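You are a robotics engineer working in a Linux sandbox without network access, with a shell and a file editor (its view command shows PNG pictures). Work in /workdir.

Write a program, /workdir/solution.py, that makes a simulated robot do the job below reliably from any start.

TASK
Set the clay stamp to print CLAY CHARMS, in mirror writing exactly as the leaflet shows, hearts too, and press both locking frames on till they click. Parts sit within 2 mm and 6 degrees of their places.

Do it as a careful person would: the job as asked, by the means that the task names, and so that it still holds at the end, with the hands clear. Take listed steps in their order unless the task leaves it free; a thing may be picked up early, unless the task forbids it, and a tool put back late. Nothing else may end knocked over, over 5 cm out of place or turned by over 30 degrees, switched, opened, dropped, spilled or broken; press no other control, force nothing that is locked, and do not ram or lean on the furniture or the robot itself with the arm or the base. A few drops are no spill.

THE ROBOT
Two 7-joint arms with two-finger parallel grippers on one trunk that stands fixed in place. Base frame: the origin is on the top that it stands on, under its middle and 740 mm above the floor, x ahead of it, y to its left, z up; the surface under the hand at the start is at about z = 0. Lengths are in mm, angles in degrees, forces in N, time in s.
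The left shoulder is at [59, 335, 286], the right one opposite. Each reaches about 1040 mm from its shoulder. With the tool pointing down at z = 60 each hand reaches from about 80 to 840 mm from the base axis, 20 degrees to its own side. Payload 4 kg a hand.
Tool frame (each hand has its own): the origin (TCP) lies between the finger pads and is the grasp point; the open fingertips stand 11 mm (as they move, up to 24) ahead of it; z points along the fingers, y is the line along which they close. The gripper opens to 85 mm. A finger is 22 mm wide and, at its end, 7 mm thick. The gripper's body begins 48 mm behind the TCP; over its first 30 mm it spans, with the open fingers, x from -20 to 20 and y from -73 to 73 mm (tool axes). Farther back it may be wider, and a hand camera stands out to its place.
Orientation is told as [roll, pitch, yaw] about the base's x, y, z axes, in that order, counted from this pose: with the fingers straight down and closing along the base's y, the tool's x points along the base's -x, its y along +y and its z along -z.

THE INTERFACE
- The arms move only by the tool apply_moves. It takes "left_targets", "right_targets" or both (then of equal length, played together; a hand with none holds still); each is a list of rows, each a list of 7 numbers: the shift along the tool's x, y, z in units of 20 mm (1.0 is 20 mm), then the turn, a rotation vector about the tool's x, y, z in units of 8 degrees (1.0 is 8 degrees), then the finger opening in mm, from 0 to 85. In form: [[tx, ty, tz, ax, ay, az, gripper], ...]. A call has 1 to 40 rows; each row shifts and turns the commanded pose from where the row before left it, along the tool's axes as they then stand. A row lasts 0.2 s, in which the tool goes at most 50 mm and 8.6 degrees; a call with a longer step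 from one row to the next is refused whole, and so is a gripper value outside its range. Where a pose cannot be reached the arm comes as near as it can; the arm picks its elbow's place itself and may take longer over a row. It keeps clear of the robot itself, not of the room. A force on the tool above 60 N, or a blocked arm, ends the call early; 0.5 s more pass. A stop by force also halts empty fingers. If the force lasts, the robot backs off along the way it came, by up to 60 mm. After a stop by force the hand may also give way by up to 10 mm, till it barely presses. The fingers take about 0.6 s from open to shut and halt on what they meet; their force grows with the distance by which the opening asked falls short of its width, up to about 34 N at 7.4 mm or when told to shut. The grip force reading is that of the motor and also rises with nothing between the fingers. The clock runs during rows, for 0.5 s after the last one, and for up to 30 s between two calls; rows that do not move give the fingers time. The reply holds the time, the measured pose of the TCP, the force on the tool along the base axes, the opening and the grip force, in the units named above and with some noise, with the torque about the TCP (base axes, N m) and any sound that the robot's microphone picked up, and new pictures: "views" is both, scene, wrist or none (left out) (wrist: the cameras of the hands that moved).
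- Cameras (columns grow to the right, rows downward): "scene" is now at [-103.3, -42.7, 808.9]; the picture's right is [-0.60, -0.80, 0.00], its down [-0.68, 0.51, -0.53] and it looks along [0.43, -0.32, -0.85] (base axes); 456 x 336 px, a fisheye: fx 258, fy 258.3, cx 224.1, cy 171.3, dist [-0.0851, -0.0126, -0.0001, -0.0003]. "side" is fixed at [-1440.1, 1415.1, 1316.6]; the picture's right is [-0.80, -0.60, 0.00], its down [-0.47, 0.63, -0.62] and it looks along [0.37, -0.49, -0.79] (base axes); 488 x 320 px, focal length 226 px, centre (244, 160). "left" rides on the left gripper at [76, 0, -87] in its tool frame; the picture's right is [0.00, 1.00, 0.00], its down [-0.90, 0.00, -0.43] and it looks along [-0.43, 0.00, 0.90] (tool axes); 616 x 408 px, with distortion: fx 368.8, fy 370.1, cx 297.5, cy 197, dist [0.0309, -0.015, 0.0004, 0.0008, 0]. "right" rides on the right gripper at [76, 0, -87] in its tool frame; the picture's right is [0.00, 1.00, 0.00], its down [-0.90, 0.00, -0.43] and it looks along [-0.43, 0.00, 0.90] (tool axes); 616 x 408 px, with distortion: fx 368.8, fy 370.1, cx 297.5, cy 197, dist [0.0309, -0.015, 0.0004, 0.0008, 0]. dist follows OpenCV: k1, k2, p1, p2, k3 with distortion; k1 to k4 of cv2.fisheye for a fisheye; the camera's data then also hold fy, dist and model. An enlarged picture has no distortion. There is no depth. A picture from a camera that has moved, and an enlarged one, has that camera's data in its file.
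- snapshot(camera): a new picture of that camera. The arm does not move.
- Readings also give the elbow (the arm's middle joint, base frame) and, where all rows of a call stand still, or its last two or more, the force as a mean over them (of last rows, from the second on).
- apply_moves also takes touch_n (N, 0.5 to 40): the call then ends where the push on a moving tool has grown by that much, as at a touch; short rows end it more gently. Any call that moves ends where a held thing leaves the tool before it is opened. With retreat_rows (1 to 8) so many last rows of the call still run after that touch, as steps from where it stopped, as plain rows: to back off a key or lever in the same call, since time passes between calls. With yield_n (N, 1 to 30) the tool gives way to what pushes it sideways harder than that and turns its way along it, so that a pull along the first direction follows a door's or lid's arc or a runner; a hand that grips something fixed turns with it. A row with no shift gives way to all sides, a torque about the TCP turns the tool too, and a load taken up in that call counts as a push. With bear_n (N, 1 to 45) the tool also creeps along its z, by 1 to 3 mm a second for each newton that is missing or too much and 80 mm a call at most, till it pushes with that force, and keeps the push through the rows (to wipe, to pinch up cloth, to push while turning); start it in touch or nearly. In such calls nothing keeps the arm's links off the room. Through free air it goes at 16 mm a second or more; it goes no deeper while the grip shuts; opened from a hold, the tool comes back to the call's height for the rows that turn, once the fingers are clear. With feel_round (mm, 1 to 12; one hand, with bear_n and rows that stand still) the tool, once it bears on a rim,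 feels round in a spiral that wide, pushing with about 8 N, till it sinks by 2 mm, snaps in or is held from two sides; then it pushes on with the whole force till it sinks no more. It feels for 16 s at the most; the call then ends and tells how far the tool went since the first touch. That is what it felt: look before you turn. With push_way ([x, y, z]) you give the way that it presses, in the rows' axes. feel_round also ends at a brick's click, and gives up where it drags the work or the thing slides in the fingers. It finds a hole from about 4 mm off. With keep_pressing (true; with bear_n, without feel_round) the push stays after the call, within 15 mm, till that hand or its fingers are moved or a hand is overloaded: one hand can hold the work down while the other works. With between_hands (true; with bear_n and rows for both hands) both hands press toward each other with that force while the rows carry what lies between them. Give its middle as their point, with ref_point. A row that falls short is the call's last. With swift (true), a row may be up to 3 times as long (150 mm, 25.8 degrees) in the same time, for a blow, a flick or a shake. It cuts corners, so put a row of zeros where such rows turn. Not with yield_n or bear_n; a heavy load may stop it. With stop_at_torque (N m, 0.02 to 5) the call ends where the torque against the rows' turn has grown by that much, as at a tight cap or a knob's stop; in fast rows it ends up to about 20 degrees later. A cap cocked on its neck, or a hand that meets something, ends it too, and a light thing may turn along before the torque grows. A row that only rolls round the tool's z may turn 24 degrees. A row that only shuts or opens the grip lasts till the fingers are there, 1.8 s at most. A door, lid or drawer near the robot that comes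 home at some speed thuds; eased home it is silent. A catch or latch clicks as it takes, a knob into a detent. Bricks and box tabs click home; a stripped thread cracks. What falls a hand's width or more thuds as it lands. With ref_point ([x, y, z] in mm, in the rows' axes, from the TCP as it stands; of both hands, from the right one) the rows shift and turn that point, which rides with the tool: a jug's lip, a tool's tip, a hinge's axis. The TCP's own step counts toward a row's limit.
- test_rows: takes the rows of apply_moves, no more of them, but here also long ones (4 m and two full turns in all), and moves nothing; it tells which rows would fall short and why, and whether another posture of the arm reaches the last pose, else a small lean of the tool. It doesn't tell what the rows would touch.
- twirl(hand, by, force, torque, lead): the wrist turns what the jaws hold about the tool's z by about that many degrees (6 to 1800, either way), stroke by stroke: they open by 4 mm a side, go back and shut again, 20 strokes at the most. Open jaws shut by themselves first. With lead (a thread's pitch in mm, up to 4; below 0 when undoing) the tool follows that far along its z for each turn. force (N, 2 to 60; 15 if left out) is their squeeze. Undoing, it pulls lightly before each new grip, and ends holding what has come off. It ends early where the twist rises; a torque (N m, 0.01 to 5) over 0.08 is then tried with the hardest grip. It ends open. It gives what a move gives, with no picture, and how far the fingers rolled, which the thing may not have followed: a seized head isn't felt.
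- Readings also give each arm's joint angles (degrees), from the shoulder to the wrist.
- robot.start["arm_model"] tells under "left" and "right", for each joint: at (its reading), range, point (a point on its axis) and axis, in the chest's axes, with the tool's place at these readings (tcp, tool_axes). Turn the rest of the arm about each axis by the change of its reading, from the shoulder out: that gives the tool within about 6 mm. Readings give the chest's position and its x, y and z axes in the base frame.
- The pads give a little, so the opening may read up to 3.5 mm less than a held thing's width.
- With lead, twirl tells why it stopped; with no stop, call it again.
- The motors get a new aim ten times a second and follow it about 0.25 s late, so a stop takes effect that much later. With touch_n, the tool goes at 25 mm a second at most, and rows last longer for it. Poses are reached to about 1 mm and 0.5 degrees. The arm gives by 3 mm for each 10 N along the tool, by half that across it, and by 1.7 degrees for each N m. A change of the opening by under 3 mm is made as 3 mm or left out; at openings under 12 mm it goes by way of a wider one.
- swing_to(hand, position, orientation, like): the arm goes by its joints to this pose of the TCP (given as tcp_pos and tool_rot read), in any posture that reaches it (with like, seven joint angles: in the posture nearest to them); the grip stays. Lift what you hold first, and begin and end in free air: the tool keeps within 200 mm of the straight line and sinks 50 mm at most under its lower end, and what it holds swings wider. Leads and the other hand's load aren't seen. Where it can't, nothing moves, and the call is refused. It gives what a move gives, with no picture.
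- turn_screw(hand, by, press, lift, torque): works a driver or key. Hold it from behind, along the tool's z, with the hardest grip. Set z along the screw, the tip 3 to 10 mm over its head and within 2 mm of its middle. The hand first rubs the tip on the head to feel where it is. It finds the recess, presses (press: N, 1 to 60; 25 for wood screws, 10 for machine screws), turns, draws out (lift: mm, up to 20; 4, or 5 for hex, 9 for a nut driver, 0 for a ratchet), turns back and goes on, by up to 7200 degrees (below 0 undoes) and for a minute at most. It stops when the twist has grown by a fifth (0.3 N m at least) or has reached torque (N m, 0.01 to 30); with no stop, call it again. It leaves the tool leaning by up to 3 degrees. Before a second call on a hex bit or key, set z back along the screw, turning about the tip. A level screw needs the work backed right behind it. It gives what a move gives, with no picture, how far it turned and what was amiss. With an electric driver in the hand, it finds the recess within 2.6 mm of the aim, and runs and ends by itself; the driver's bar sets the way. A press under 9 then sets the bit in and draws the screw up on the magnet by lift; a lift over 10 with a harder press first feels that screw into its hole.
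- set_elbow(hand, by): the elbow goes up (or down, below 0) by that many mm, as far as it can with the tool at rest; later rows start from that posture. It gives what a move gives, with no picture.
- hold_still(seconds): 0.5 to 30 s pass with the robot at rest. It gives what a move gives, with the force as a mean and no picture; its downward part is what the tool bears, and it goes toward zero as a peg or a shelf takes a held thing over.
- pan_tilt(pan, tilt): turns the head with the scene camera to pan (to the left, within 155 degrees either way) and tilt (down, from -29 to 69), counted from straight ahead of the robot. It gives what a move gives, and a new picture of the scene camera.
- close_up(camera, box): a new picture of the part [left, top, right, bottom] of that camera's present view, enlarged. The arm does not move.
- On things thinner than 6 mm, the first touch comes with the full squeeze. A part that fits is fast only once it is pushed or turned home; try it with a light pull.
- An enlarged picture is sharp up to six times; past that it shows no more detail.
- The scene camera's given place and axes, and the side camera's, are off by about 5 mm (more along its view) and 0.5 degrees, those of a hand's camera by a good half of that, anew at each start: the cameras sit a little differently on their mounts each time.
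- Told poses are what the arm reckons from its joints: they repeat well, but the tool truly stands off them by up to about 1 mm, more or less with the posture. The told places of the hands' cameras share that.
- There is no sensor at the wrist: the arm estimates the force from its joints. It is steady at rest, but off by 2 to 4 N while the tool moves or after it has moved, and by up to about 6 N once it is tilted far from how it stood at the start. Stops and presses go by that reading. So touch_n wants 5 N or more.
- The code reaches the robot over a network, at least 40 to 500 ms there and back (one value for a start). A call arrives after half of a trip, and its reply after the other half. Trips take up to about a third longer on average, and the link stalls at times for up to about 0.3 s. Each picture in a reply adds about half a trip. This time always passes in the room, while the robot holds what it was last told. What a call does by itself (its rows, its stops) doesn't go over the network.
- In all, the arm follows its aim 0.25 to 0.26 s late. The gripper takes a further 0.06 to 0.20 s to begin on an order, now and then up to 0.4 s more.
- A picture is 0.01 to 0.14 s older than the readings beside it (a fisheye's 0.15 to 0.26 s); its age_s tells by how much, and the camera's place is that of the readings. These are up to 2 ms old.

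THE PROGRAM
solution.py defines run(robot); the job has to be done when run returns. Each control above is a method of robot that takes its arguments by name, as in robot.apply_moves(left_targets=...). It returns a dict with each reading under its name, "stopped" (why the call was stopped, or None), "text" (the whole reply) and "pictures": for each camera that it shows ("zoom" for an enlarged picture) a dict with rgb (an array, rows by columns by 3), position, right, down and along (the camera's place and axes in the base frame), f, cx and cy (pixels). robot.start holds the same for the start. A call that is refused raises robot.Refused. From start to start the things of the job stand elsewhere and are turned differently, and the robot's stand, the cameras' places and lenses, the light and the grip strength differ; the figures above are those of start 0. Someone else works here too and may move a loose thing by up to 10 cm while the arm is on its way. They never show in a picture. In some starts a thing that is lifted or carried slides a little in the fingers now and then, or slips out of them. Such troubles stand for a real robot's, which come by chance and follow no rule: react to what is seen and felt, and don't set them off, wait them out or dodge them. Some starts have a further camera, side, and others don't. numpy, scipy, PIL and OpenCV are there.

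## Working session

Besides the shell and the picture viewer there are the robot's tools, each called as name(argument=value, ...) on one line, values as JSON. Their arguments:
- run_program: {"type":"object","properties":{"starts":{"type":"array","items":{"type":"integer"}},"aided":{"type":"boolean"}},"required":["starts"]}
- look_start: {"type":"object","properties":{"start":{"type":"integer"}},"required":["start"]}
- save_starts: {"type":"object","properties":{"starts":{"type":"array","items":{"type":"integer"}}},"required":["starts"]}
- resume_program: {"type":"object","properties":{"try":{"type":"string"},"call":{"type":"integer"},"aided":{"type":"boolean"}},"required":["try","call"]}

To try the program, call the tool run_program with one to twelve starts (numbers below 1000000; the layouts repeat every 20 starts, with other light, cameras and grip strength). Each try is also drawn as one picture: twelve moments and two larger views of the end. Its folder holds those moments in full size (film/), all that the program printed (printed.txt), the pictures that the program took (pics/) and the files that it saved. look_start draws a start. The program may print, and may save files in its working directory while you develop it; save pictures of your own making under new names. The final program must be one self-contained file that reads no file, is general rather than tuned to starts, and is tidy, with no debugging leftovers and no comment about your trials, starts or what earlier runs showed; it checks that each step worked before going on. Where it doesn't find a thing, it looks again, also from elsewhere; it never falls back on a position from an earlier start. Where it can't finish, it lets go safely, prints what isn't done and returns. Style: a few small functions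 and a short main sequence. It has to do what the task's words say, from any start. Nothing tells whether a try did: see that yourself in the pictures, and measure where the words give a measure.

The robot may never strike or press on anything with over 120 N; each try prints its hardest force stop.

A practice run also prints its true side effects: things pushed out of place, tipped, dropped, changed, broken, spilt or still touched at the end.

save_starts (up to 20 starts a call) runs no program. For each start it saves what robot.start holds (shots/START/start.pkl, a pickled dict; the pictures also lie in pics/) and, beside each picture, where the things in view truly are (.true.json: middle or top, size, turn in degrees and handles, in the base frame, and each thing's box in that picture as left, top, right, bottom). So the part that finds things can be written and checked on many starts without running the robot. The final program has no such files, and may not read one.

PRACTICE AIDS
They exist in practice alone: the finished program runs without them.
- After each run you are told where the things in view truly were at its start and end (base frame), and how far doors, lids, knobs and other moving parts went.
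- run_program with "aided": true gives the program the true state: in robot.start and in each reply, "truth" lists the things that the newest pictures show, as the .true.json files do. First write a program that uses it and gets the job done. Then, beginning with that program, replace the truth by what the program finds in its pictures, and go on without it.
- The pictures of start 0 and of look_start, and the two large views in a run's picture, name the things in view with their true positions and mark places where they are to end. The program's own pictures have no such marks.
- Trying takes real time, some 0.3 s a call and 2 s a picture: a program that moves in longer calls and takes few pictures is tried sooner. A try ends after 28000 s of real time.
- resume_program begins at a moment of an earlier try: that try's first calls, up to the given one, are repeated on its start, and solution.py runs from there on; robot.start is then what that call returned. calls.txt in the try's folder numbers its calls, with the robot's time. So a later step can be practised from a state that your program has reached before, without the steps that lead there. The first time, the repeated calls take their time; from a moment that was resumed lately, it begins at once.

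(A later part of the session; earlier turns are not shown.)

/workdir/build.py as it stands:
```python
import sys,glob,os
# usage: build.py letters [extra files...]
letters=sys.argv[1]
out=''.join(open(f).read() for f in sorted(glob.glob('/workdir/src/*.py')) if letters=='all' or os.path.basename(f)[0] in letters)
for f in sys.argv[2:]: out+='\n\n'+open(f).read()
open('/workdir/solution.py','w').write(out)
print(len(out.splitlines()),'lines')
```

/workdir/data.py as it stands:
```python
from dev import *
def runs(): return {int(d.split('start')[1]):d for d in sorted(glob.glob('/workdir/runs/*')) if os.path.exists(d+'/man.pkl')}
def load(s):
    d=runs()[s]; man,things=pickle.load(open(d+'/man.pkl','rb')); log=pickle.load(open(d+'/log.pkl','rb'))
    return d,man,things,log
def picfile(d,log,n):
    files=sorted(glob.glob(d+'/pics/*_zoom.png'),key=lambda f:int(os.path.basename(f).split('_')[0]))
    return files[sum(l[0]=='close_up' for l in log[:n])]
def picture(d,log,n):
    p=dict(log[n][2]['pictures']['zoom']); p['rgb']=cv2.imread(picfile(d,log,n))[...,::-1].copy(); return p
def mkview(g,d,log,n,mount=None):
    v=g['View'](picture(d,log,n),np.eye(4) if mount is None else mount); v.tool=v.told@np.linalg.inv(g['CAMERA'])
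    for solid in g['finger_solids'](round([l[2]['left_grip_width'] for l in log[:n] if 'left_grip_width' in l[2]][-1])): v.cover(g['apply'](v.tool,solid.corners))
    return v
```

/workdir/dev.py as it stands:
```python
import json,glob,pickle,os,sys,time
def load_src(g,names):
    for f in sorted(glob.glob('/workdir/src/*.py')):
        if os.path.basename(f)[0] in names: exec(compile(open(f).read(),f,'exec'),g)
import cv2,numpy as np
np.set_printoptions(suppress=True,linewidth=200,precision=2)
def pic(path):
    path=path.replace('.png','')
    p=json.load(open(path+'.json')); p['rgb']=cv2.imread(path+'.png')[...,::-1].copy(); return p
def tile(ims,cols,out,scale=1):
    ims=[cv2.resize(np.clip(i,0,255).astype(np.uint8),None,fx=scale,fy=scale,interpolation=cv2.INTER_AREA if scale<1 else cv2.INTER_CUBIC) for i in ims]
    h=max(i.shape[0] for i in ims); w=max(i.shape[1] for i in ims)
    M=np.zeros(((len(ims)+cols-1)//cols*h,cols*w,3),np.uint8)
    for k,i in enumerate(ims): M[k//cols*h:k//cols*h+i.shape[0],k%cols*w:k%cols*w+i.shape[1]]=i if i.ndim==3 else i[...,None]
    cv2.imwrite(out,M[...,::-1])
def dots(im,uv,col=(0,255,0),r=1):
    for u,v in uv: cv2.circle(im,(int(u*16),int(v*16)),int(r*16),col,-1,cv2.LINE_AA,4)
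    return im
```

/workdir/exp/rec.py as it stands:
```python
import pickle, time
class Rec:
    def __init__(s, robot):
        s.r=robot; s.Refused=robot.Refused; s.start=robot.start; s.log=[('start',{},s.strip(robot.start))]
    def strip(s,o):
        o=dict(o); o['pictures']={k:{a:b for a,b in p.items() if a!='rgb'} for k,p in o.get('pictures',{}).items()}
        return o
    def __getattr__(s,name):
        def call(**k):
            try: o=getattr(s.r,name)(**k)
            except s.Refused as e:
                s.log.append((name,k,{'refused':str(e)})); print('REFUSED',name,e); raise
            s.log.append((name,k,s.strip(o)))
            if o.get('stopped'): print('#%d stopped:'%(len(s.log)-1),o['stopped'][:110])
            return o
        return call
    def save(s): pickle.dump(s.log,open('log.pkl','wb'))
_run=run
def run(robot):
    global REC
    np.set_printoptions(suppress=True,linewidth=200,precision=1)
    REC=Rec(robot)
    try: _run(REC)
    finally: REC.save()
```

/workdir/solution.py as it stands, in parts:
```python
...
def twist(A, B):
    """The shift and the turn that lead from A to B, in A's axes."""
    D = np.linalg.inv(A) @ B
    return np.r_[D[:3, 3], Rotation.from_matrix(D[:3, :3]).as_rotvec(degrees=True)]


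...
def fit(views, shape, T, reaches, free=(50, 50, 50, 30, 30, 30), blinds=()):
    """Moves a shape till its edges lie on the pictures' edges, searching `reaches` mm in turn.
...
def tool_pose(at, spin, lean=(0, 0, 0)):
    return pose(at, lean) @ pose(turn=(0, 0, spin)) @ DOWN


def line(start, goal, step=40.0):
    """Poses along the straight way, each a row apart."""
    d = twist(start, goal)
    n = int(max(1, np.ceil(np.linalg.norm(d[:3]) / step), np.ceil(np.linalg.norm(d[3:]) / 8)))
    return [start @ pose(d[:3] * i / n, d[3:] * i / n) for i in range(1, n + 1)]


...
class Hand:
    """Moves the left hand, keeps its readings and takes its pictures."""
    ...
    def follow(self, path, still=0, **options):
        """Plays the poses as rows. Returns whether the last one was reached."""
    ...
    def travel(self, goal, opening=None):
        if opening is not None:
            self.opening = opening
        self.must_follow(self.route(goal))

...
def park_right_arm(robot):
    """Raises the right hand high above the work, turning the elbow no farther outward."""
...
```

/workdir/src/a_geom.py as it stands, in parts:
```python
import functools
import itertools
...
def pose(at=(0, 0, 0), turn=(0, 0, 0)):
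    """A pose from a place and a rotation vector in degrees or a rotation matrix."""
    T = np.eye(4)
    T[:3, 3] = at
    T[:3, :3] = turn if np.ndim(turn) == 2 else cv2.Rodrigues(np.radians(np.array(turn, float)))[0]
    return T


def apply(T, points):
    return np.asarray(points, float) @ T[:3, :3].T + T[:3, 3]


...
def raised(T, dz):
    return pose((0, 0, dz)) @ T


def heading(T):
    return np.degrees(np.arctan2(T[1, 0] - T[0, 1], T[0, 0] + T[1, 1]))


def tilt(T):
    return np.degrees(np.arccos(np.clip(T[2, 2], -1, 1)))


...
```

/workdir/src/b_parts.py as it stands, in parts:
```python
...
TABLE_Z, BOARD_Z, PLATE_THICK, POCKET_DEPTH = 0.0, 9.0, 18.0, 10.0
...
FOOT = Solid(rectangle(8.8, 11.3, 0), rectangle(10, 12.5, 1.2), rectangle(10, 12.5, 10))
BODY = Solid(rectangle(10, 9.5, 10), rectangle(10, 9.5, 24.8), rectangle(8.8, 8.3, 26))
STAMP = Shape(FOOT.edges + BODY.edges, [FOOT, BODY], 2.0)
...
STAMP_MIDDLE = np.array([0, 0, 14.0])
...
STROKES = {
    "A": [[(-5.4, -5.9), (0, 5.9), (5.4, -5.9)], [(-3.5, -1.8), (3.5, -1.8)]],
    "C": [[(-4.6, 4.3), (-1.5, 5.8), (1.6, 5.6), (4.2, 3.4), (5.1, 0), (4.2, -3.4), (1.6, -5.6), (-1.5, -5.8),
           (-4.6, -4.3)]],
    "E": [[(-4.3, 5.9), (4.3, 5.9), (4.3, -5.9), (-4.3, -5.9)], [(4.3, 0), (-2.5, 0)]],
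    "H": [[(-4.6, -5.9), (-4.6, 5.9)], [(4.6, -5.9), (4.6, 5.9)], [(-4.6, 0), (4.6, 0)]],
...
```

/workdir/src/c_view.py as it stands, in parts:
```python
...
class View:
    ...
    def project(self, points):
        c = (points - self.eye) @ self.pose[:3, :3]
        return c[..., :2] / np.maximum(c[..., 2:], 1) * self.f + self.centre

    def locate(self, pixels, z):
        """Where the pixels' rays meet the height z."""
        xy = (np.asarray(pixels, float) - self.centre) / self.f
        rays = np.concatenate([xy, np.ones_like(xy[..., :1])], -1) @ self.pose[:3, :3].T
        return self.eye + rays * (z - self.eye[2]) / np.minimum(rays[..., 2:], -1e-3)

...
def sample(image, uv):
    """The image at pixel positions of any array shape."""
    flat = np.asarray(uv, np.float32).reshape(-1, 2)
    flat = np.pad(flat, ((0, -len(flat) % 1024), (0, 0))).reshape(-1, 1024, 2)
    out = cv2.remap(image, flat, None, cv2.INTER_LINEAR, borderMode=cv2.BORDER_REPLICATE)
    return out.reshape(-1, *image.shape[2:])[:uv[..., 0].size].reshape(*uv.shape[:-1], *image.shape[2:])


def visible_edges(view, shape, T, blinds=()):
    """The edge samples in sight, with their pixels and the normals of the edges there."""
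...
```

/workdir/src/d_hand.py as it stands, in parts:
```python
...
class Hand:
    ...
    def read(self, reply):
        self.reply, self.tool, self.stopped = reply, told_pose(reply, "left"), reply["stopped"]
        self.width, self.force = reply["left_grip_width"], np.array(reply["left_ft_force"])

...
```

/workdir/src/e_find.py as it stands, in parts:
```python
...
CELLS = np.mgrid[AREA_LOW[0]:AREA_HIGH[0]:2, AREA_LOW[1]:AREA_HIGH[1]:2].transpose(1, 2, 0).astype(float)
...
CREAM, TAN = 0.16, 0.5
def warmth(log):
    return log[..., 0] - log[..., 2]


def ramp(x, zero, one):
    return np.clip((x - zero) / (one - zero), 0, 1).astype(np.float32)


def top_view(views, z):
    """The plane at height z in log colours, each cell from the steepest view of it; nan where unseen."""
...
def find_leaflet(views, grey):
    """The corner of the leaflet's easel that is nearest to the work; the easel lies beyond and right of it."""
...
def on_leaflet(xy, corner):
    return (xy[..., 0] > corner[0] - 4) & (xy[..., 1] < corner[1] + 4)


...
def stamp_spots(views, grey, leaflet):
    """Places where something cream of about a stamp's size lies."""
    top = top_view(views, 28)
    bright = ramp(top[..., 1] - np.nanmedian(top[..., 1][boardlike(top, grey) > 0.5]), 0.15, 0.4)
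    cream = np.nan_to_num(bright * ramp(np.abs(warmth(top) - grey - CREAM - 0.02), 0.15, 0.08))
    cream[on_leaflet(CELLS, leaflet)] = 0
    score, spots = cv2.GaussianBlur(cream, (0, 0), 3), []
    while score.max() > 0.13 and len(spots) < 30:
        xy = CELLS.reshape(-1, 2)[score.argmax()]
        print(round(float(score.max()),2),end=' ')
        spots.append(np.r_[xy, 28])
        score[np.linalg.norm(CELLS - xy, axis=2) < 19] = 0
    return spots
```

```bash
cd /workdir && python - <<'E'
s=open('src/e_find.py').read()
a=s.index("    cream[on_leaflet(CELLS, leaflet)] = 0")
s=s[:a]+'''    cream[on_leaflet(CELLS, leaflet + (-6, 10))] = 0
    spots = []
    for _ in range(30):
        score = cv2.GaussianBlur(cream, (0, 0), 3)
        if score.max() < 0.17:
            break
        spots.append(np.r_[CELLS.reshape(-1, 2)[score.argmax()], 28])
        cream[np.linalg.norm(CELLS - spots[-1][:2], axis=2) < 16] = 0
    return spots
'''
open('src/e_find.py','w').write(s)
E
cat > src/f_stamp.py <<'E'


# ---------------------------------------------------------------- reading stamps

Stamp = collections.namedtuple("Stamp", "pose glyph")

LEVELS = np.array([TABLE_Z, BOARD_Z, BOARD_Z + PLATE_THICK - POCKET_DEPTH, BOARD_Z + PLATE_THICK])
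RESTS = [(0, 0, 0), (0, 90, 0), (101.5, 0, 0), (0, 180, 0)]
LEANS = [(a, 0, 0) for a in (20, 45, 70)] + [(0, a, 0) for a in (20, 45, 70)]


def middle(T):
    return apply(T, STAMP_MIDDLE)


def resting(at, spin, rest):
    """A stamp with its middle over a point and its lowest corner at that point's height."""
    T = pose((*at[:2], 0), (0, 0, spin)) @ pose(turn=rest) @ pose(-STAMP_MIDDLE)
    return raised(T, at[2] - apply(T, STAMP_CORNERS)[:, 2].min())


@functools.lru_cache(None)
def glyph_image(glyph):
    """A stamp's top at 2 pixels to the millimetre, rows along its x and columns along its y."""
    image = np.full((36 * 8, 34 * 8), 255, np.uint8)
    lines = [np.round(np.array(stroke)[:, ::-1] * 16 + (135.5, 143.5)).astype(np.int32) for stroke in STROKES[glyph]]
    if glyph == "*":
        cv2.fillPoly(image, lines, 0)
    cv2.polylines(image, lines, False, 0, 4 if glyph == "*" else 42)
    return cv2.GaussianBlur(cv2.resize(image, (34, 36), interpolation=cv2.INTER_AREA).astype(np.float32), (0, 0), 1)


def read_glyph(view, T, turns, reach):
    """The glyph, pose and score that match a stamp's top best, within `reach` mm of T and at one of the turns."""
    n, best = int(2 * reach), []
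    grid = np.mgrid[-17.5 - n:18 + n, -16.5 - n:17 + n, 54.4:55].reshape(3, 36 + 2 * n, -1).transpose(1, 2, 0) / 2
    green = cv2.GaussianBlur(view.rgb[..., 1], (0, 0), 0.3 * view.scale(T[:3, 3]))
    for turn in turns:
        turned = T @ pose(turn=(0, 0, turn))
        patch = sample(green, view.project(apply(turned, grid)))
        for glyph in STROKES:
            _, score, _, (y, x) = cv2.minMaxLoc(cv2.matchTemplate(patch, glyph_image(glyph), cv2.TM_CCOEFF_NORMED))
            best.append((score, glyph, turn, (x - n) / 2, (y - n) / 2))
    score, glyph, turn, x, y = max(best)
    return glyph, T @ pose(turn=(0, 0, turn)) @ pose((x, y, 0)), score


def face_points(solid, chosen):
    """Points spread over a solid's big faces, with their normals."""
    out = []
    for plane in solid.planes[np.abs(solid.planes[:, :3]).max(1) > 0.99]:
        corners = solid.corners[np.abs(solid.corners @ plane[:3] + plane[3]) < 1e-3]
        if chosen(plane):
            out += [np.r_[corners.mean(0) * (1 - k) + c * k, plane[:3]] for c in corners for k in (0.35, 0.75)]
    return np.array(out)


FACES = [(CREAM, face_points(BODY, lambda plane: abs(plane[2]) < 0.5)),
         (TAN, face_points(FOOT, lambda plane: plane[2] < 0.5))]


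def colour_match(view, T, grey, shifts=np.zeros((1, 2))):
    """How well the faces in sight show the body's and the foot's colours, for each shift in the picture."""
    total, count = 0, 1e-6
    for colour, faces in FACES:
        points = apply(T, faces[:, :3])
        facing = ((faces[:, 3:] @ T[:3, :3].T) * (view.eye - points)).sum(1) / np.linalg.norm(view.eye - points[0])
        seen = warmth(sample(view.log, view.project(points)[:, None] + shifts)) - grey
        total = total + np.maximum(facing, 0) @ ramp(np.abs(seen - colour - 0.02), 0.17, 0.08)
        count += np.maximum(facing, 0).sum()
    return total / count


def tumbled_guesses(view, at, grey):
    """The likeliest ways for a stamp to lie near a point, by edges and colours."""
    scale, guesses = view.scale(at), []
    shifts = np.mgrid[-9:10:1.5, -9:10:1.5].reshape(2, -1).T * scale
    smooth = cv2.GaussianBlur(view.log, (0, 0), 0.7 * scale)
    slopes = np.dstack([cv2.Sobel(smooth, -1, *d) * scale / 8 for d in ((1, 0), (0, 1))])
    for rest, spin in itertools.product(RESTS + LEANS, range(0, 360, 15)):
        T = pose(at, (0, 0, spin)) @ pose(turn=rest) @ pose(-STAMP_MIDDLE)
        _, uv, normal = visible_edges(view, STAMP, T)
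        if len(uv) > 30:
            g = sample(slopes[..., [1, 4]], uv[::2, None] + shifts)
            across = np.abs((g * normal[::2, None]).sum(2))
            edges = (across ** 2 / (np.linalg.norm(g, axis=2) ** 2 + 0.03 ** 2)).mean(0)
            score = edges + 0.5 * colour_match(view, T, grey, shifts)
            shift = view.pose[:3, :2] @ shifts[score.argmax()] / scale
            guesses.append((score.max(), len(guesses), pose(shift) @ T))
    return [T for _, _, T in sorted(guesses, reverse=True)[:12]]


def examine(views, at, grey):
    """The stamp near a point, or None. Its glyph is None unless it stands upright."""
    view, deep = views[0], len(views) > 1
    start = view.locate(view.project(at + (0, 0, 6)), BOARD_Z + 28) - (0, 0, 28)
    glyph, T, score = read_glyph(view, pose(start), range(0, 360, 6), 11)
    if score > 0.6:
        T, quality = fit(views, STAMP, T, (2.5, 2, 1.5, 1, 0.7) if deep else (1.5, 1, 0.7), (9, 9, 9 if deep else 1, 3, 3, 5))
        glyph, _, score = read_glyph(view, T, (0,), 1.5)
        print(glyph, 'score %.2f quality %.2f tilt %.1f'%(score,quality,tilt(T)),end=' ')
        if score > 0.7 and quality > 0.4 and tilt(T) < 5:
            return Stamp(T, glyph)
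    tries = [fit([view], STAMP, T, (3, 2, 1.5, 1, 0.7), (9, 9, 9, 15, 15, 15)) for T in tumbled_guesses(view, at, grey)]
    T, quality = max(tries, key=lambda t: t[1] + 0.5 * colour_match(view, t[0], grey)[0])
    print('tumbled q %.2f col %.2f'%(quality,colour_match(view, T, grey)[0]),end=' ')
    return Stamp(T, None)
E
sed -i 's/^import functools/import collections\nimport functools/' src/a_geom.py
sed -i 's/^STAMP_MIDDLE = .*/STAMP_CORNERS = np.concatenate([FOOT.corners, BODY.corners])\nSTAMP_MIDDLE = np.array([0, 0, 14.0])/' src/b_parts.py
cat > t9.py <<'E'
from data import *
load_src(globals(),'abcdef')
ims=[]
for s in [int(a) for a in sys.argv[1:]] or sorted(runs()):
    d,man,things,log=load(s)
    views=[mkview(globals(),d,log,m[0]) for m in man if m[1]=='survey']
    grey=np.nanpercentile(warmth(top_view(views,0)),30); lf=find_leaflet(views,grey); sp=stamp_spots(views,grey,lf)
    print('start',s,len(sp),'spots')
    for m in man:
        if m[1]!='stamp': continue
        t=m[3]; v=mkview(globals(),d,log,m[0]); at=min(sp,key=lambda q:np.linalg.norm(q[:2]-t['centre'][:2])); t0=time.time()
        st=examine([v],at-(0,0,5),grey)
        print('|',t['name'].split()[-2][:2],t['tilt'],(middle(st.pose)-t['centre']).round(1),'yaw %.0f tilt %.0f'%((heading(st.pose)-t['yaw']+180)%360-180,tilt(st.pose)),'%.1fs'%(time.time()-t0))
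        if st.glyph is None: ims.append(dots(np.clip(v.rgb*1.2,0,255).astype(np.uint8).copy(),visible_edges(v,STAMP,st.pose)[1],r=1.5)[50:360,150:460])
tile(ims,6,'m1.png',0.9)
E
python t9.py 0 1 18
```

```text
start 0 14 spots
Y score 0.95 quality 0.87 tilt 0.1 | y 0 [-1.6 -1.7 -0.1] yaw -1 tilt 0 0.5s
H score 0.94 quality 0.88 tilt 0.2 | h 0 [-1.9 -2.6 -0. ] yaw 0 tilt 0 0.2s
* score 0.95 quality 0.85 tilt 0.2 | he 0 [-2.4 -2.9 -0.1] yaw 0 tilt 0 0.2s
A score 0.95 quality 0.86 tilt 0.2 | a 0 [-1.8 -2.9 -0. ] yaw -0 tilt 0 0.3s
A score 0.94 quality 0.86 tilt 0.1 | a 0 [-2.5 -2.  -0. ] yaw -0 tilt 0 0.2s
M score 0.94 quality 0.88 tilt 0.1 | m 0 [-2.4 -2.7 -0.1] yaw 0 tilt 0 0.2s
E score 0.93 quality 0.88 tilt 0.1 | e 0 [-2.7 -2.2 -0.1] yaw -0 tilt 0 0.3s
tumbled q 0.75 col 0.78 | c 90 [-0.5 -5.8  6. ] yaw -88 tilt 90 3.1s
* score 0.94 quality 0.83 tilt 0.3 | he 0 [-1.5 -3.4 -0. ] yaw -0 tilt 0 0.2s
L score 0.95 quality 0.82 tilt 0.1 | l 0 [-2.2 -2.6  0. ] yaw 0 tilt 0 0.2s
C score 0.95 quality 0.85 tilt 0.1 | c 0 [-2.6 -2.3  0.1] yaw -0 tilt 0 0.3s
R score 0.93 quality 0.89 tilt 0.2 | r 0 [-2.3 -2.6  0. ] yaw 0 tilt 0 0.3s
S score 0.95 quality 0.88 tilt 0.2 | s 0 [-2.2 -2.9 -0. ] yaw 0 tilt 0 0.3s
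T score 0.96 quality 0.85 tilt 0.1 | t 0 [-2.7 -2.5  0. ] yaw -0 tilt 0 0.5s
start 1 14 spots
Y score 0.95 quality 0.88 tilt 0.1 | y 0 [ 4.7  0.9 -0.1] yaw -0 tilt 0 0.3s
H score 0.95 quality 0.80 tilt 0.2 | h 0 [ 5.5  0.5 -0.1] yaw -0 tilt 0 0.5s
* score 0.95 quality 0.85 tilt 0.2 | he 0 [ 4.1 -0.3 -0. ] yaw 0 tilt 0 0.3s
A score 0.93 quality 0.85 tilt 0.4 | a 0 [ 3.4 -0.1 -0. ] yaw 0 tilt 0 0.4s
A score 0.94 quality 0.83 tilt 0.3 | a 0 [3.8 0.3 0. ] yaw -0 tilt 0 0.5s
M score 0.95 quality 0.87 tilt 0.4 | m 0 [ 4.8 -0.3 -0.1] yaw 0 tilt 0 0.5s
E score 0.92 quality 0.83 tilt 0.4 | e 0 [ 3.3  0.4 -0.1] yaw 0 tilt 0 0.4s
C score 0.92 quality 0.79 tilt 0.5 | c 0 [ 5.  -0.4 -0.1] yaw -0 tilt 0 0.2s
tumbled q 0.82 col 0.96 | l 45 [ 5.8 -1.1 -1.1] yaw 180 tilt 45 5.2s
* score 0.96 quality 0.83 tilt 0.2 | he 0 [ 5.2 -0.3 -0.2] yaw 0 tilt 0 0.5s
C score 0.95 quality 0.85 tilt 0.3 | c 0 [ 3.8  1.1 -0.2] yaw 0 tilt 0 0.5s
R score 0.93 quality 0.83 tilt 0.3 | r 0 [ 3.7 -1.1 -0.3] yaw 0 tilt 0 0.4s
S score 0.94 quality 0.84 tilt 0.4 | s 0 [ 3.   1.3 -0.2] yaw 179 tilt 0 0.5s
T score 0.96 quality 0.85 tilt 0.2 | t 0 [ 3.2  0.6 -0.2] yaw 0 tilt 0 0.5s
start 18 15 spots
* score 0.96 quality 0.71 tilt 0.3 | he 0 [3.2 1.5 0.1] yaw -0 tilt 0 0.5s
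A score 0.96 quality 0.87 tilt 0.3 | a 0 [3.3 1.9 0.1] yaw 0 tilt 0 0.4s
Y score 0.94 quality 0.83 tilt 0.3 | y 0 [2.7 1.8 0.2] yaw 1 tilt 0 0.4s
H score 0.96 quality 0.77 tilt 0.2 | h 0 [2.9 1.5 0.2] yaw 0 tilt 0 0.3s
E score 0.94 quality 0.80 tilt 0.4 | e 0 [3.3 2.1 0.1] yaw 0 tilt 0 0.2s
A score 0.95 quality 0.86 tilt 0.4 | a 0 [2.7 1.9 0.1] yaw -0 tilt 0 0.3s
M score 0.93 quality 0.84 tilt 0.2 | m 0 [2.7 1.7 0.2] yaw 0 tilt 0 0.2s
C score 0.95 quality 0.85 tilt 0.5 | c 0 [3.  2.  0.2] yaw -0 tilt 0 0.3s
tumbled q 0.77 col 1.00 | r 90 [2.2 4.  3.5] yaw 85 tilt 90 3.2s
S score 0.95 quality 0.83 tilt 0.2 | s 0 [2.8 2.  0.2] yaw 0 tilt 0 0.2s
T score 0.97 quality 0.89 tilt 0.6 | t 0 [3.2 2.2 0.1] yaw -0 tilt 1 0.4s
C score 0.96 quality 0.79 tilt 0.3 | c 0 [2.9 1.5 0.1] yaw -0 tilt 0 0.5s
L score 0.96 quality 0.75 tilt 0.2 | l 0 [3.3 1.8 0. ] yaw -0 tilt 0 0.4s
* score 0.97 quality 0.84 tilt 0.0 | he 0 [3.1 2.1 0. ] yaw 0 tilt 0 0.3s
```

```bash
cd /workdir && python t9.py 2 5 7 9 13 14 15 17 19 > o.txt; grep -E "start|tumbled" o.txt; grep -v tumbled o.txt | grep score | awk '{g=tolower($1); if(g=="*")g="he"; if(g!=$9)print "WRONG",$0; if($3<0.9||$5<0.7)print}'; grep -v tumbled o.txt | grep -oE "yaw -?[0-9]+" | sort | uniq -c
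```

```text
start 2 14 spots
start 5 14 spots
start 7 14 spots
E score 0.63 quality 0.21 tilt 0.6 tumbled q 0.84 col 0.95 | c 30 [-2.3  1.1 -2. ] yaw -0 tilt 29 4.2s
start 9 15 spots
start 13 14 spots
tumbled q 0.91 col 0.57 | s 101 [-2.8 -3.3 -0.2] yaw -0 tilt 102 5.5s
start 14 14 spots
tumbled q 0.86 col 0.79 | he 101 [ 2.3 -3.8  0.8] yaw 179 tilt 101 5.4s
start 15 16 spots
* score 0.92 quality 0.37 tilt 0.5 tumbled q 0.80 col 0.97 | he 0 [ 1.6 -0.1  5.9] yaw -180 tilt 0 4.4s
tumbled q 0.95 col 0.78 | s 101 [ 2.1 -1.5  6.8] yaw -0 tilt 101 4.4s
start 17 14 spots
tumbled q 0.90 col 0.89 | he 90 [ 0.2 -3.1  2. ] yaw 122 tilt 90 3.4s
tumbled q 0.93 col 0.89 | r 101 [ 1.8 -0.7  3.7] yaw -0 tilt 101 2.8s
start 19 16 spots
tumbled q 0.76 col 0.68 | l 101 [ 1.7 -5.7 11.5] yaw 178 tilt 103 3.7s
A score 0.94 quality 0.68 tilt 0.3 | a 0 [3.6 0.1 0.1] yaw 0 tilt 0 0.6s
M score 0.91 quality 0.69 tilt 0.9 | m 0 [2.8 0.8 0.2] yaw -0 tilt 1 0.5s
     43 yaw -0
      8 yaw -1
      5 yaw -180
     43 yaw 0
     15 yaw 1
      4 yaw 180
```

View /workdir/m1.png

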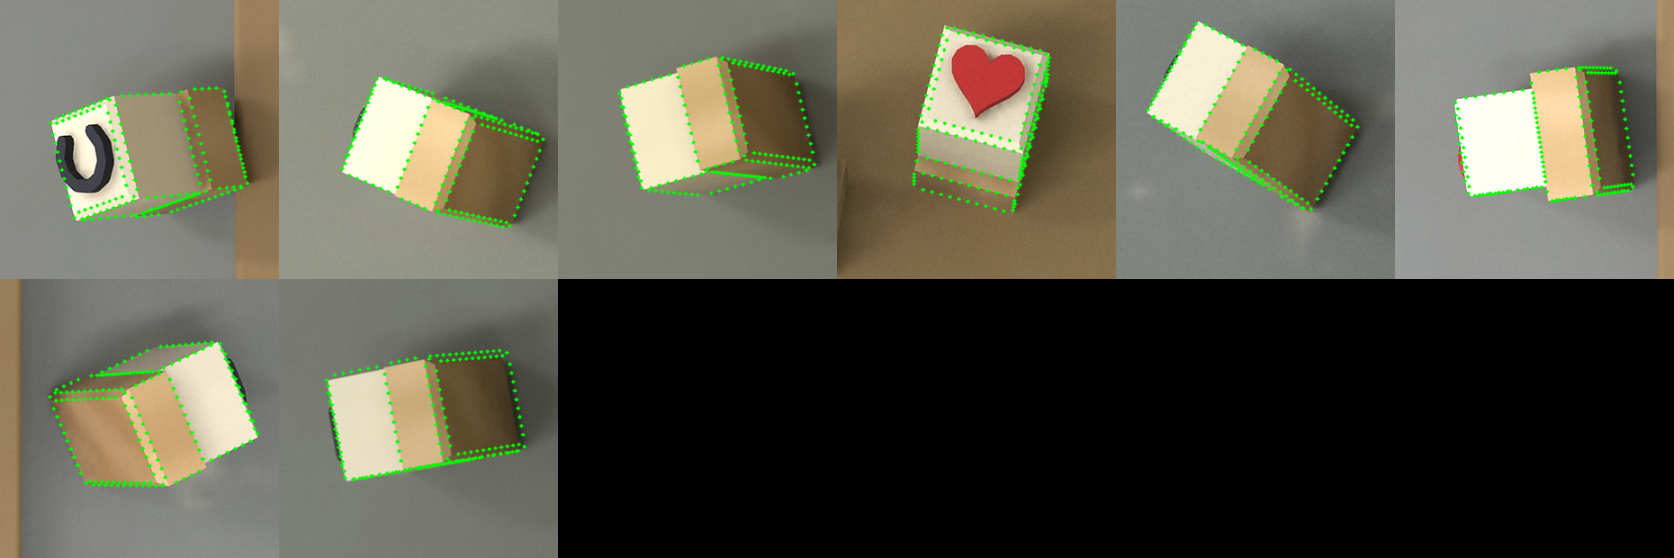

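```bash
cd /workdir && cat > exp/probe.py <<'E'
def rows_of(T0,path,g):
    path=[T0]+path
    return [[*(twist(a,b)/(20,20,20,8,8,8)).tolist(),g] for a,b in zip(path,path[1:])]
def run(robot):
    hand=Hand(robot); park_right_arm(robot)
    for spin in (0,90,180,270):
        hand.travel(tool_pose((260,0,90),spin),30)
        for y,lean in ((0,0),(-60,0),(60,0),(0,20)):
            path=[tool_pose((200-10*i,y,46),spin,(0,lean,0)) for i in range(17)]
            o=robot.test_rows(left_targets=rows_of(hand.aim,path,30))
            print(spin,y,lean,[k for k in o if k not in('text','pictures','truth')] if spin==0 and y==0 and lean==0 else '',o['text'][:420 if spin==0 and y==0 else 170].replace('\n',' | '))
    hand.travel(tool_pose((450,200,90),180),30)
    for goal in [tool_pose((500,-60,70),180),tool_pose((300,60,70),90),tool_pose((528,-14,70),0)]:
        hand.travel(goal); print(twist(goal,hand.tool).round(2))
        hand.follow([],still=2); print(twist(goal,hand.tool).round(2))
        for k in range(3):
            hand.follow([hand.aim@np.linalg.inv(hand.tool)@goal],still=1); print('  ',twist(goal,hand.tool).round(2))
        hand.follow(line(hand.aim,raised(hand.aim,-15),5),touch_n=10); print(' down',twist(raised(goal,-15),hand.tool).round(2))
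    print(hand.reply['text'])
    robot.pan_tilt(pan=0,tilt=69)
E
python build.py abcd exp/probe.py exp/rec.py; sed -i 's/precision=1/precision=2/' solution.py
```

```text
502 lines
```

run_program(starts=[8], aided=true)

```text
start 8: the program ran to its end; ended at 53 s after 41 calls; force stops 0; side effects: none; picture: runs/009_start8/film.png
truly, at the start (base frame, mm): steel stamp plate middle [468.0, -27.0, 22.0], turned -6.0 degrees; heart stamp middle [686.0, 72.0, 23.0], turned -19.0 degrees; letter c stamp middle [133.0, -17.0, 23.0], turned -173.0 degrees; letter l stamp middle [242.0, -43.0, 23.0], turned -132.0 degrees; letter a stamp middle [581.0, -122.0, 23.0], turned -102.0 degrees; letter y stamp middle [798.0, -47.0, 23.0], turned -151.0 degrees; heart stamp middle [318.0, 56.0, 23.0], turned -134.0 degrees; letter c stamp middle [341.0, -126.0, 23.0], turned 124.0 degrees; letter h stamp middle [791.0, 92.0, 23.0], turned 18.0 degrees; letter a stamp middle [625.0, -100.0, 23.0], turned -173.0 degrees; letter r stamp middle [209.0, 27.0, 23.0], turned 94.0 degrees; letter m stamp middle [665.0, -19.0, 23.0], turned 124.0 degrees; locking frame middle [535.0, -168.0, 14.0], turned -178.0 degrees; locking frame middle [470.0, 70.0, 14.0], turned -180.0 degrees; letter t stamp middle [250.0, -100.0, 23.0], turned -6.0 degrees; stamp ware board middle [470.0, -30.0, 5.0], turned -180.0 degrees
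truly, at the end (base frame, mm): steel stamp plate middle [468.0, -27.0, 22.0], turned -6.0 degrees; heart stamp middle [686.0, 72.0, 23.0], turned -19.0 degrees; letter c stamp middle [133.0, -17.0, 23.0], turned -173.0 degrees; letter l stamp middle [242.0, -43.0, 23.0], turned -132.0 degrees; letter a stamp middle [581.0, -122.0, 23.0], turned -102.0 degrees; letter y stamp middle [798.0, -47.0, 23.0], turned -151.0 degrees; heart stamp middle [318.0, 57.0, 23.0], turned -134.0 degrees; letter c stamp middle [341.0, -126.0, 23.0], turned 124.0 degrees; letter h stamp middle [791.0, 92.0, 23.0], turned 18.0 degrees; letter a stamp middle [625.0, -100.0, 23.0], turned -173.0 degrees; letter m stamp middle [665.0, -19.0, 23.0], turned 124.0 degrees; locking frame middle [535.0, -168.0, 14.0], turned -178.0 degrees; locking frame middle [470.0, 70.0, 14.0], turned -180.0 degrees; stamp ware board middle [470.0, -30.0, 5.0], turned -180.0 degrees; letter e stamp middle [690.0, -100.0, 23.0], turned 171.0 degrees; letter t stamp middle [250.0, -100.0, 23.0], turned -6.0 degrees
ot's body; short by 11.0 mm and 0.0 degrees; no clear posture reaches the last pose from here)
180 0 20  left hand would fall short: row 15, 16, 17 (row 15: the arm would meet the robot's body; short by 10.0 mm and 0.0 degrees; no clear posture reaches the last pose from her
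270 0 0  left hand would fall short: row 13, 14, 15, 16, 17 (row 13: the arm would meet the robot's body; short by 9.0 mm and 0.0 degrees; no clear posture reaches the last pose f
270 -60 0  left hand would fall short: row 17 (row 17: the arm would meet the robot's body; short by 4.0 mm and 0.0 degrees; no clear posture reaches the last pose from here)
270 60 0  left hand would fall short: row 17 (row 17: the arm would meet the robot's body; short by 6.0 mm and 0.0 degrees; no clear posture reaches the last pose from here)
270 0 20  left hand would fall short: row 13, 14, 15, 16, 17 (row 13: the arm would meet the robot's body; short by 5.0 mm and 0.0 degrees; no clear posture reaches the last pose f
[-0.4  0.   1.2  0.1 -0.2 -0.2]
[-0.4 -0.1  0.5 -0.  -0.2 -0.2]
   [-0.2 -0.1  0.  -0.2  0.3  0.3]
   [ 0.   0.   0.  -0.  -0.2 -0.2]
   [ 0.9  0.  -0.2  0.3  0.   0.1]
 down [ 0.1 -0.6  0.6  0.3  0.   0.1]
[-0.2  0.6  0.1  0.1 -0.2  0.2]
[-0.2  0.3  0.   0.1 -0.2  0.1]
   [ 0.4 -0.3  0.  -0.2  0.3  0.1]
   [ 0.   0.   0.3  0.1 -0.2 -0.4]
   [ 0.   0.1  0.4  0.1 -0.2  0.1]
#34 stopped: stopped in row 4 (left hand): the force on the tool changed by as much as was asked; the commanded pose now li
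 down [-0.4  0.  -4.7  0.1 -0.2  0.1]
[ 0.2 -0.5  0.6  0.3  0.   0.1]
[ 0.2 -0.5  0.6  0.3 -0.1  0.1]
   [0.2 0.2 0.2 0.1 0.4 0.1]
   [ 0.3  0.2  0.2 -0.1 -0.3  0.1]
   [-0.5  0.2 -0.6  0.1  0.1 -0.2]
 down [-0.9  0.  -0.5  0.   0.1 -0.2]
t: 51.7
left_tcp_pos: [528.9, -14.0, 55.5]
left_tool_rot: [0.0, 0.1, 0.2]
left_ft_force: [-1.1, 0.1, 1.8]
left_wrist_torque: [-0.11, -0.19, 0.16]
left_grip_width: 29.6
left_gripper_force: 0.2
left_joint angles: [20.1, 55.9, -32.4, 74.0, 31.1, 58.9, 122.7]
left_elbow: [387.0, 217.0, 525.0]
right_tcp_pos: [628.9, -226.9, 918.4]
right_tool_rot: [84.7, -60.6, -73.2]
right_ft_force: [4.0, -0.9, 1.6]
right_wrist_torque: [0.36, 0.28, 0.41]
right_grip_width: 85.3
right_gripper_force: 0.1
right_joint angles: [-4.0, 8.2, -17.8, 35.2, 2.1, 49.5, 151.8]
right_elbow: [117.8, -340.0, 703.1]
left joints allow a turn about the tool's z of: [70.0, -350.0]
chest position: [0.1, 0.0, 285.7]
chest axes: [[1.0, 0.0, 0.0], [0.0, 1.0, 0.0], [0.0, 0.0, 1.0]]
head pan, tilt: [-29.9, 65.9]
```

```bash
cd /workdir && head -17 runs/009_start8/printed.txt | sed -E 's/, [0-9]+//g; s/left hand would fall short://' | cut -c1-150; python - <<'E'
from data import *
d,man,things,log=load(7)
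load_src(globals(),'abcd')
v=mkview(globals(),d,log,[m[0] for m in man if m[1]=='survey'][3])
cv2.imwrite('m1.png',cv2.resize(np.clip(v.rgb[200:,150:430,::-1]*1.6,0,255).astype(np.uint8),None,fx=2.5,fy=2.5))
print(v.eye, v.locate([(280,245),(240,290),(320,290)],0))
E
```

```text
0 0 0 ['stopped', 'left hand would fall short']  row 11 (row 11: the arm would meet the robot's body; short by 4.0 mm and 0.0 degrees; no clear postur
0 -60 0   row 16 (row 16: the arm would meet the robot's body; short by 6.0 mm and 0.0 degrees; no clear posture reaches the last pose from here)
0 60 0   row 16 (row 16: the arm would meet the robot's body; short by 6.0 mm and 0.0 degrees; no clear posture reaches the last pose from here)
0 0 20   row 15 (row 15: the arm would meet the robot's body; short by 10.0 mm and 0.0 degrees; no clear posture reaches the last pose from here)
90 0 0   row 13 (row 13: the arm would meet the robot's body; short by 9.0 mm and 0.0 degrees; no clear posture reaches the last pose f
90 -60 0   row 17 (row 17: the arm would meet the robot's body; short by 4.0 mm and 0.0 degrees; no clear posture reaches the last pose from here)
90 60 0   row 17 (row 17: the arm would meet the robot's body; short by 6.0 mm and 0.0 degrees; no clear posture reaches the last pose from here)
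90 0 20   row 13 (row 13: the arm would meet the robot's body; short by 5.0 mm and 0.0 degrees; no clear posture reaches the last pose f
180 0 0   row 15 (row 15: the arm would meet the robot's body; short by 5.0 mm and 0.0 degrees; no clear posture reaches the last pose from here
180 -60 0   row 17 (row 17: the arm would meet the robot's body; short by 11.0 mm and 0.0 degrees; no clear posture reaches the last pose from here)
180 60 0   row 17 (row 17: the arm would meet the robot's body; short by 11.0 mm and 0.0 degrees; no clear posture reaches the last pose from here)
180 0 20   row 15 (row 15: the arm would meet the robot's body; short by 10.0 mm and 0.0 degrees; no clear posture reaches the last pose from her
270 0 0   row 13 (row 13: the arm would meet the robot's body; short by 9.0 mm and 0.0 degrees; no clear posture reaches the last pose f
270 -60 0   row 17 (row 17: the arm would meet the robot's body; short by 4.0 mm and 0.0 degrees; no clear posture reaches the last pose from here)
270 60 0   row 17 (row 17: the arm would meet the robot's body; short by 6.0 mm and 0.0 degrees; no clear posture reaches the last pose from here)
270 0 20   row 13 (row 13: the arm would meet the robot's body; short by 5.0 mm and 0.0 degrees; no clear posture reaches the last pose f
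[-0.4  0.   1.2  0.1 -0.2 -0.2]
[301.  -20.8 399.7] [[ 44.62   1.89  -0.  ]
 [-26.55  57.05   0.  ]
 [-26.53 -50.29   0.  ]]
```

```bash
cd /workdir && python - <<'E'
import pickle
log=pickle.load(open('runs/009_start8/log.pkl','rb'))
print(log[34][2]['stopped']); print([l for l in log[34][2]['text'].split('\n') if not l.startswith(('left_','right_','chest'))]); print(log[34][2].keys()); print(log[33][2]['left_tcp_pos'],log[34][2]['left_tcp_pos'],log[34][2]['left_ft_force'])
log=pickle.load(open('runs/008_start12/log.pkl','rb'))
print([l for l in log[-1][2]['text'].split('\n') if not l.startswith(('left_','right_','chest'))],log[-1][2]['left_joint angles'])
E
```

```text
stopped in row 4 (left hand): the force on the tool changed by as much as was asked; the commanded pose now lies on the row's line, as far along as the tool got
['t: 42.3', "left joints allow a turn about the tool's z of: [200.0, -280.0]", 'head pan, tilt: [-29.9, 65.9]', "stopped in row 4 (left hand): the force on the tool changed by as much as was asked; the commanded pose now lies on the row's line, as far along as the tool got"]
dict_keys(['stopped', 'text', 't', 'left_tcp_pos', 'left_tool_rot', 'left_ft_force', 'left_wrist_torque', 'left_grip_width', 'left_gripper_force', 'left_joint angles', 'left_elbow', 'right_tcp_pos', 'right_tool_rot', 'right_ft_force', 'right_wrist_torque', 'right_grip_width', 'right_gripper_force', 'right_joint angles', 'right_elbow', "left joints allow a turn about the tool's z of", 'chest position', 'chest axes', 'head pan, tilt', 'stopped in row 4 (left hand)', 'truth', 'pictures'])
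[299.9, 60.0, 69.6] [300.0, 60.4, 59.7] [-0.8, -0.2, 4.0]
['t: 38.9', 'left hand out of reach, approached as far as the arm can: row 15 (row 15: joint 4 at its end (1 is at the shoulder); short by 9.0 mm and 0.0 degrees)', "left joints allow a turn about the tool's z of: [130.0, -210.0]", 'head pan, tilt: [-16.6, 54.6]'] [47.2, 80.4, -18.7, 2.7, 18.5, 96.9, 42.1]
```

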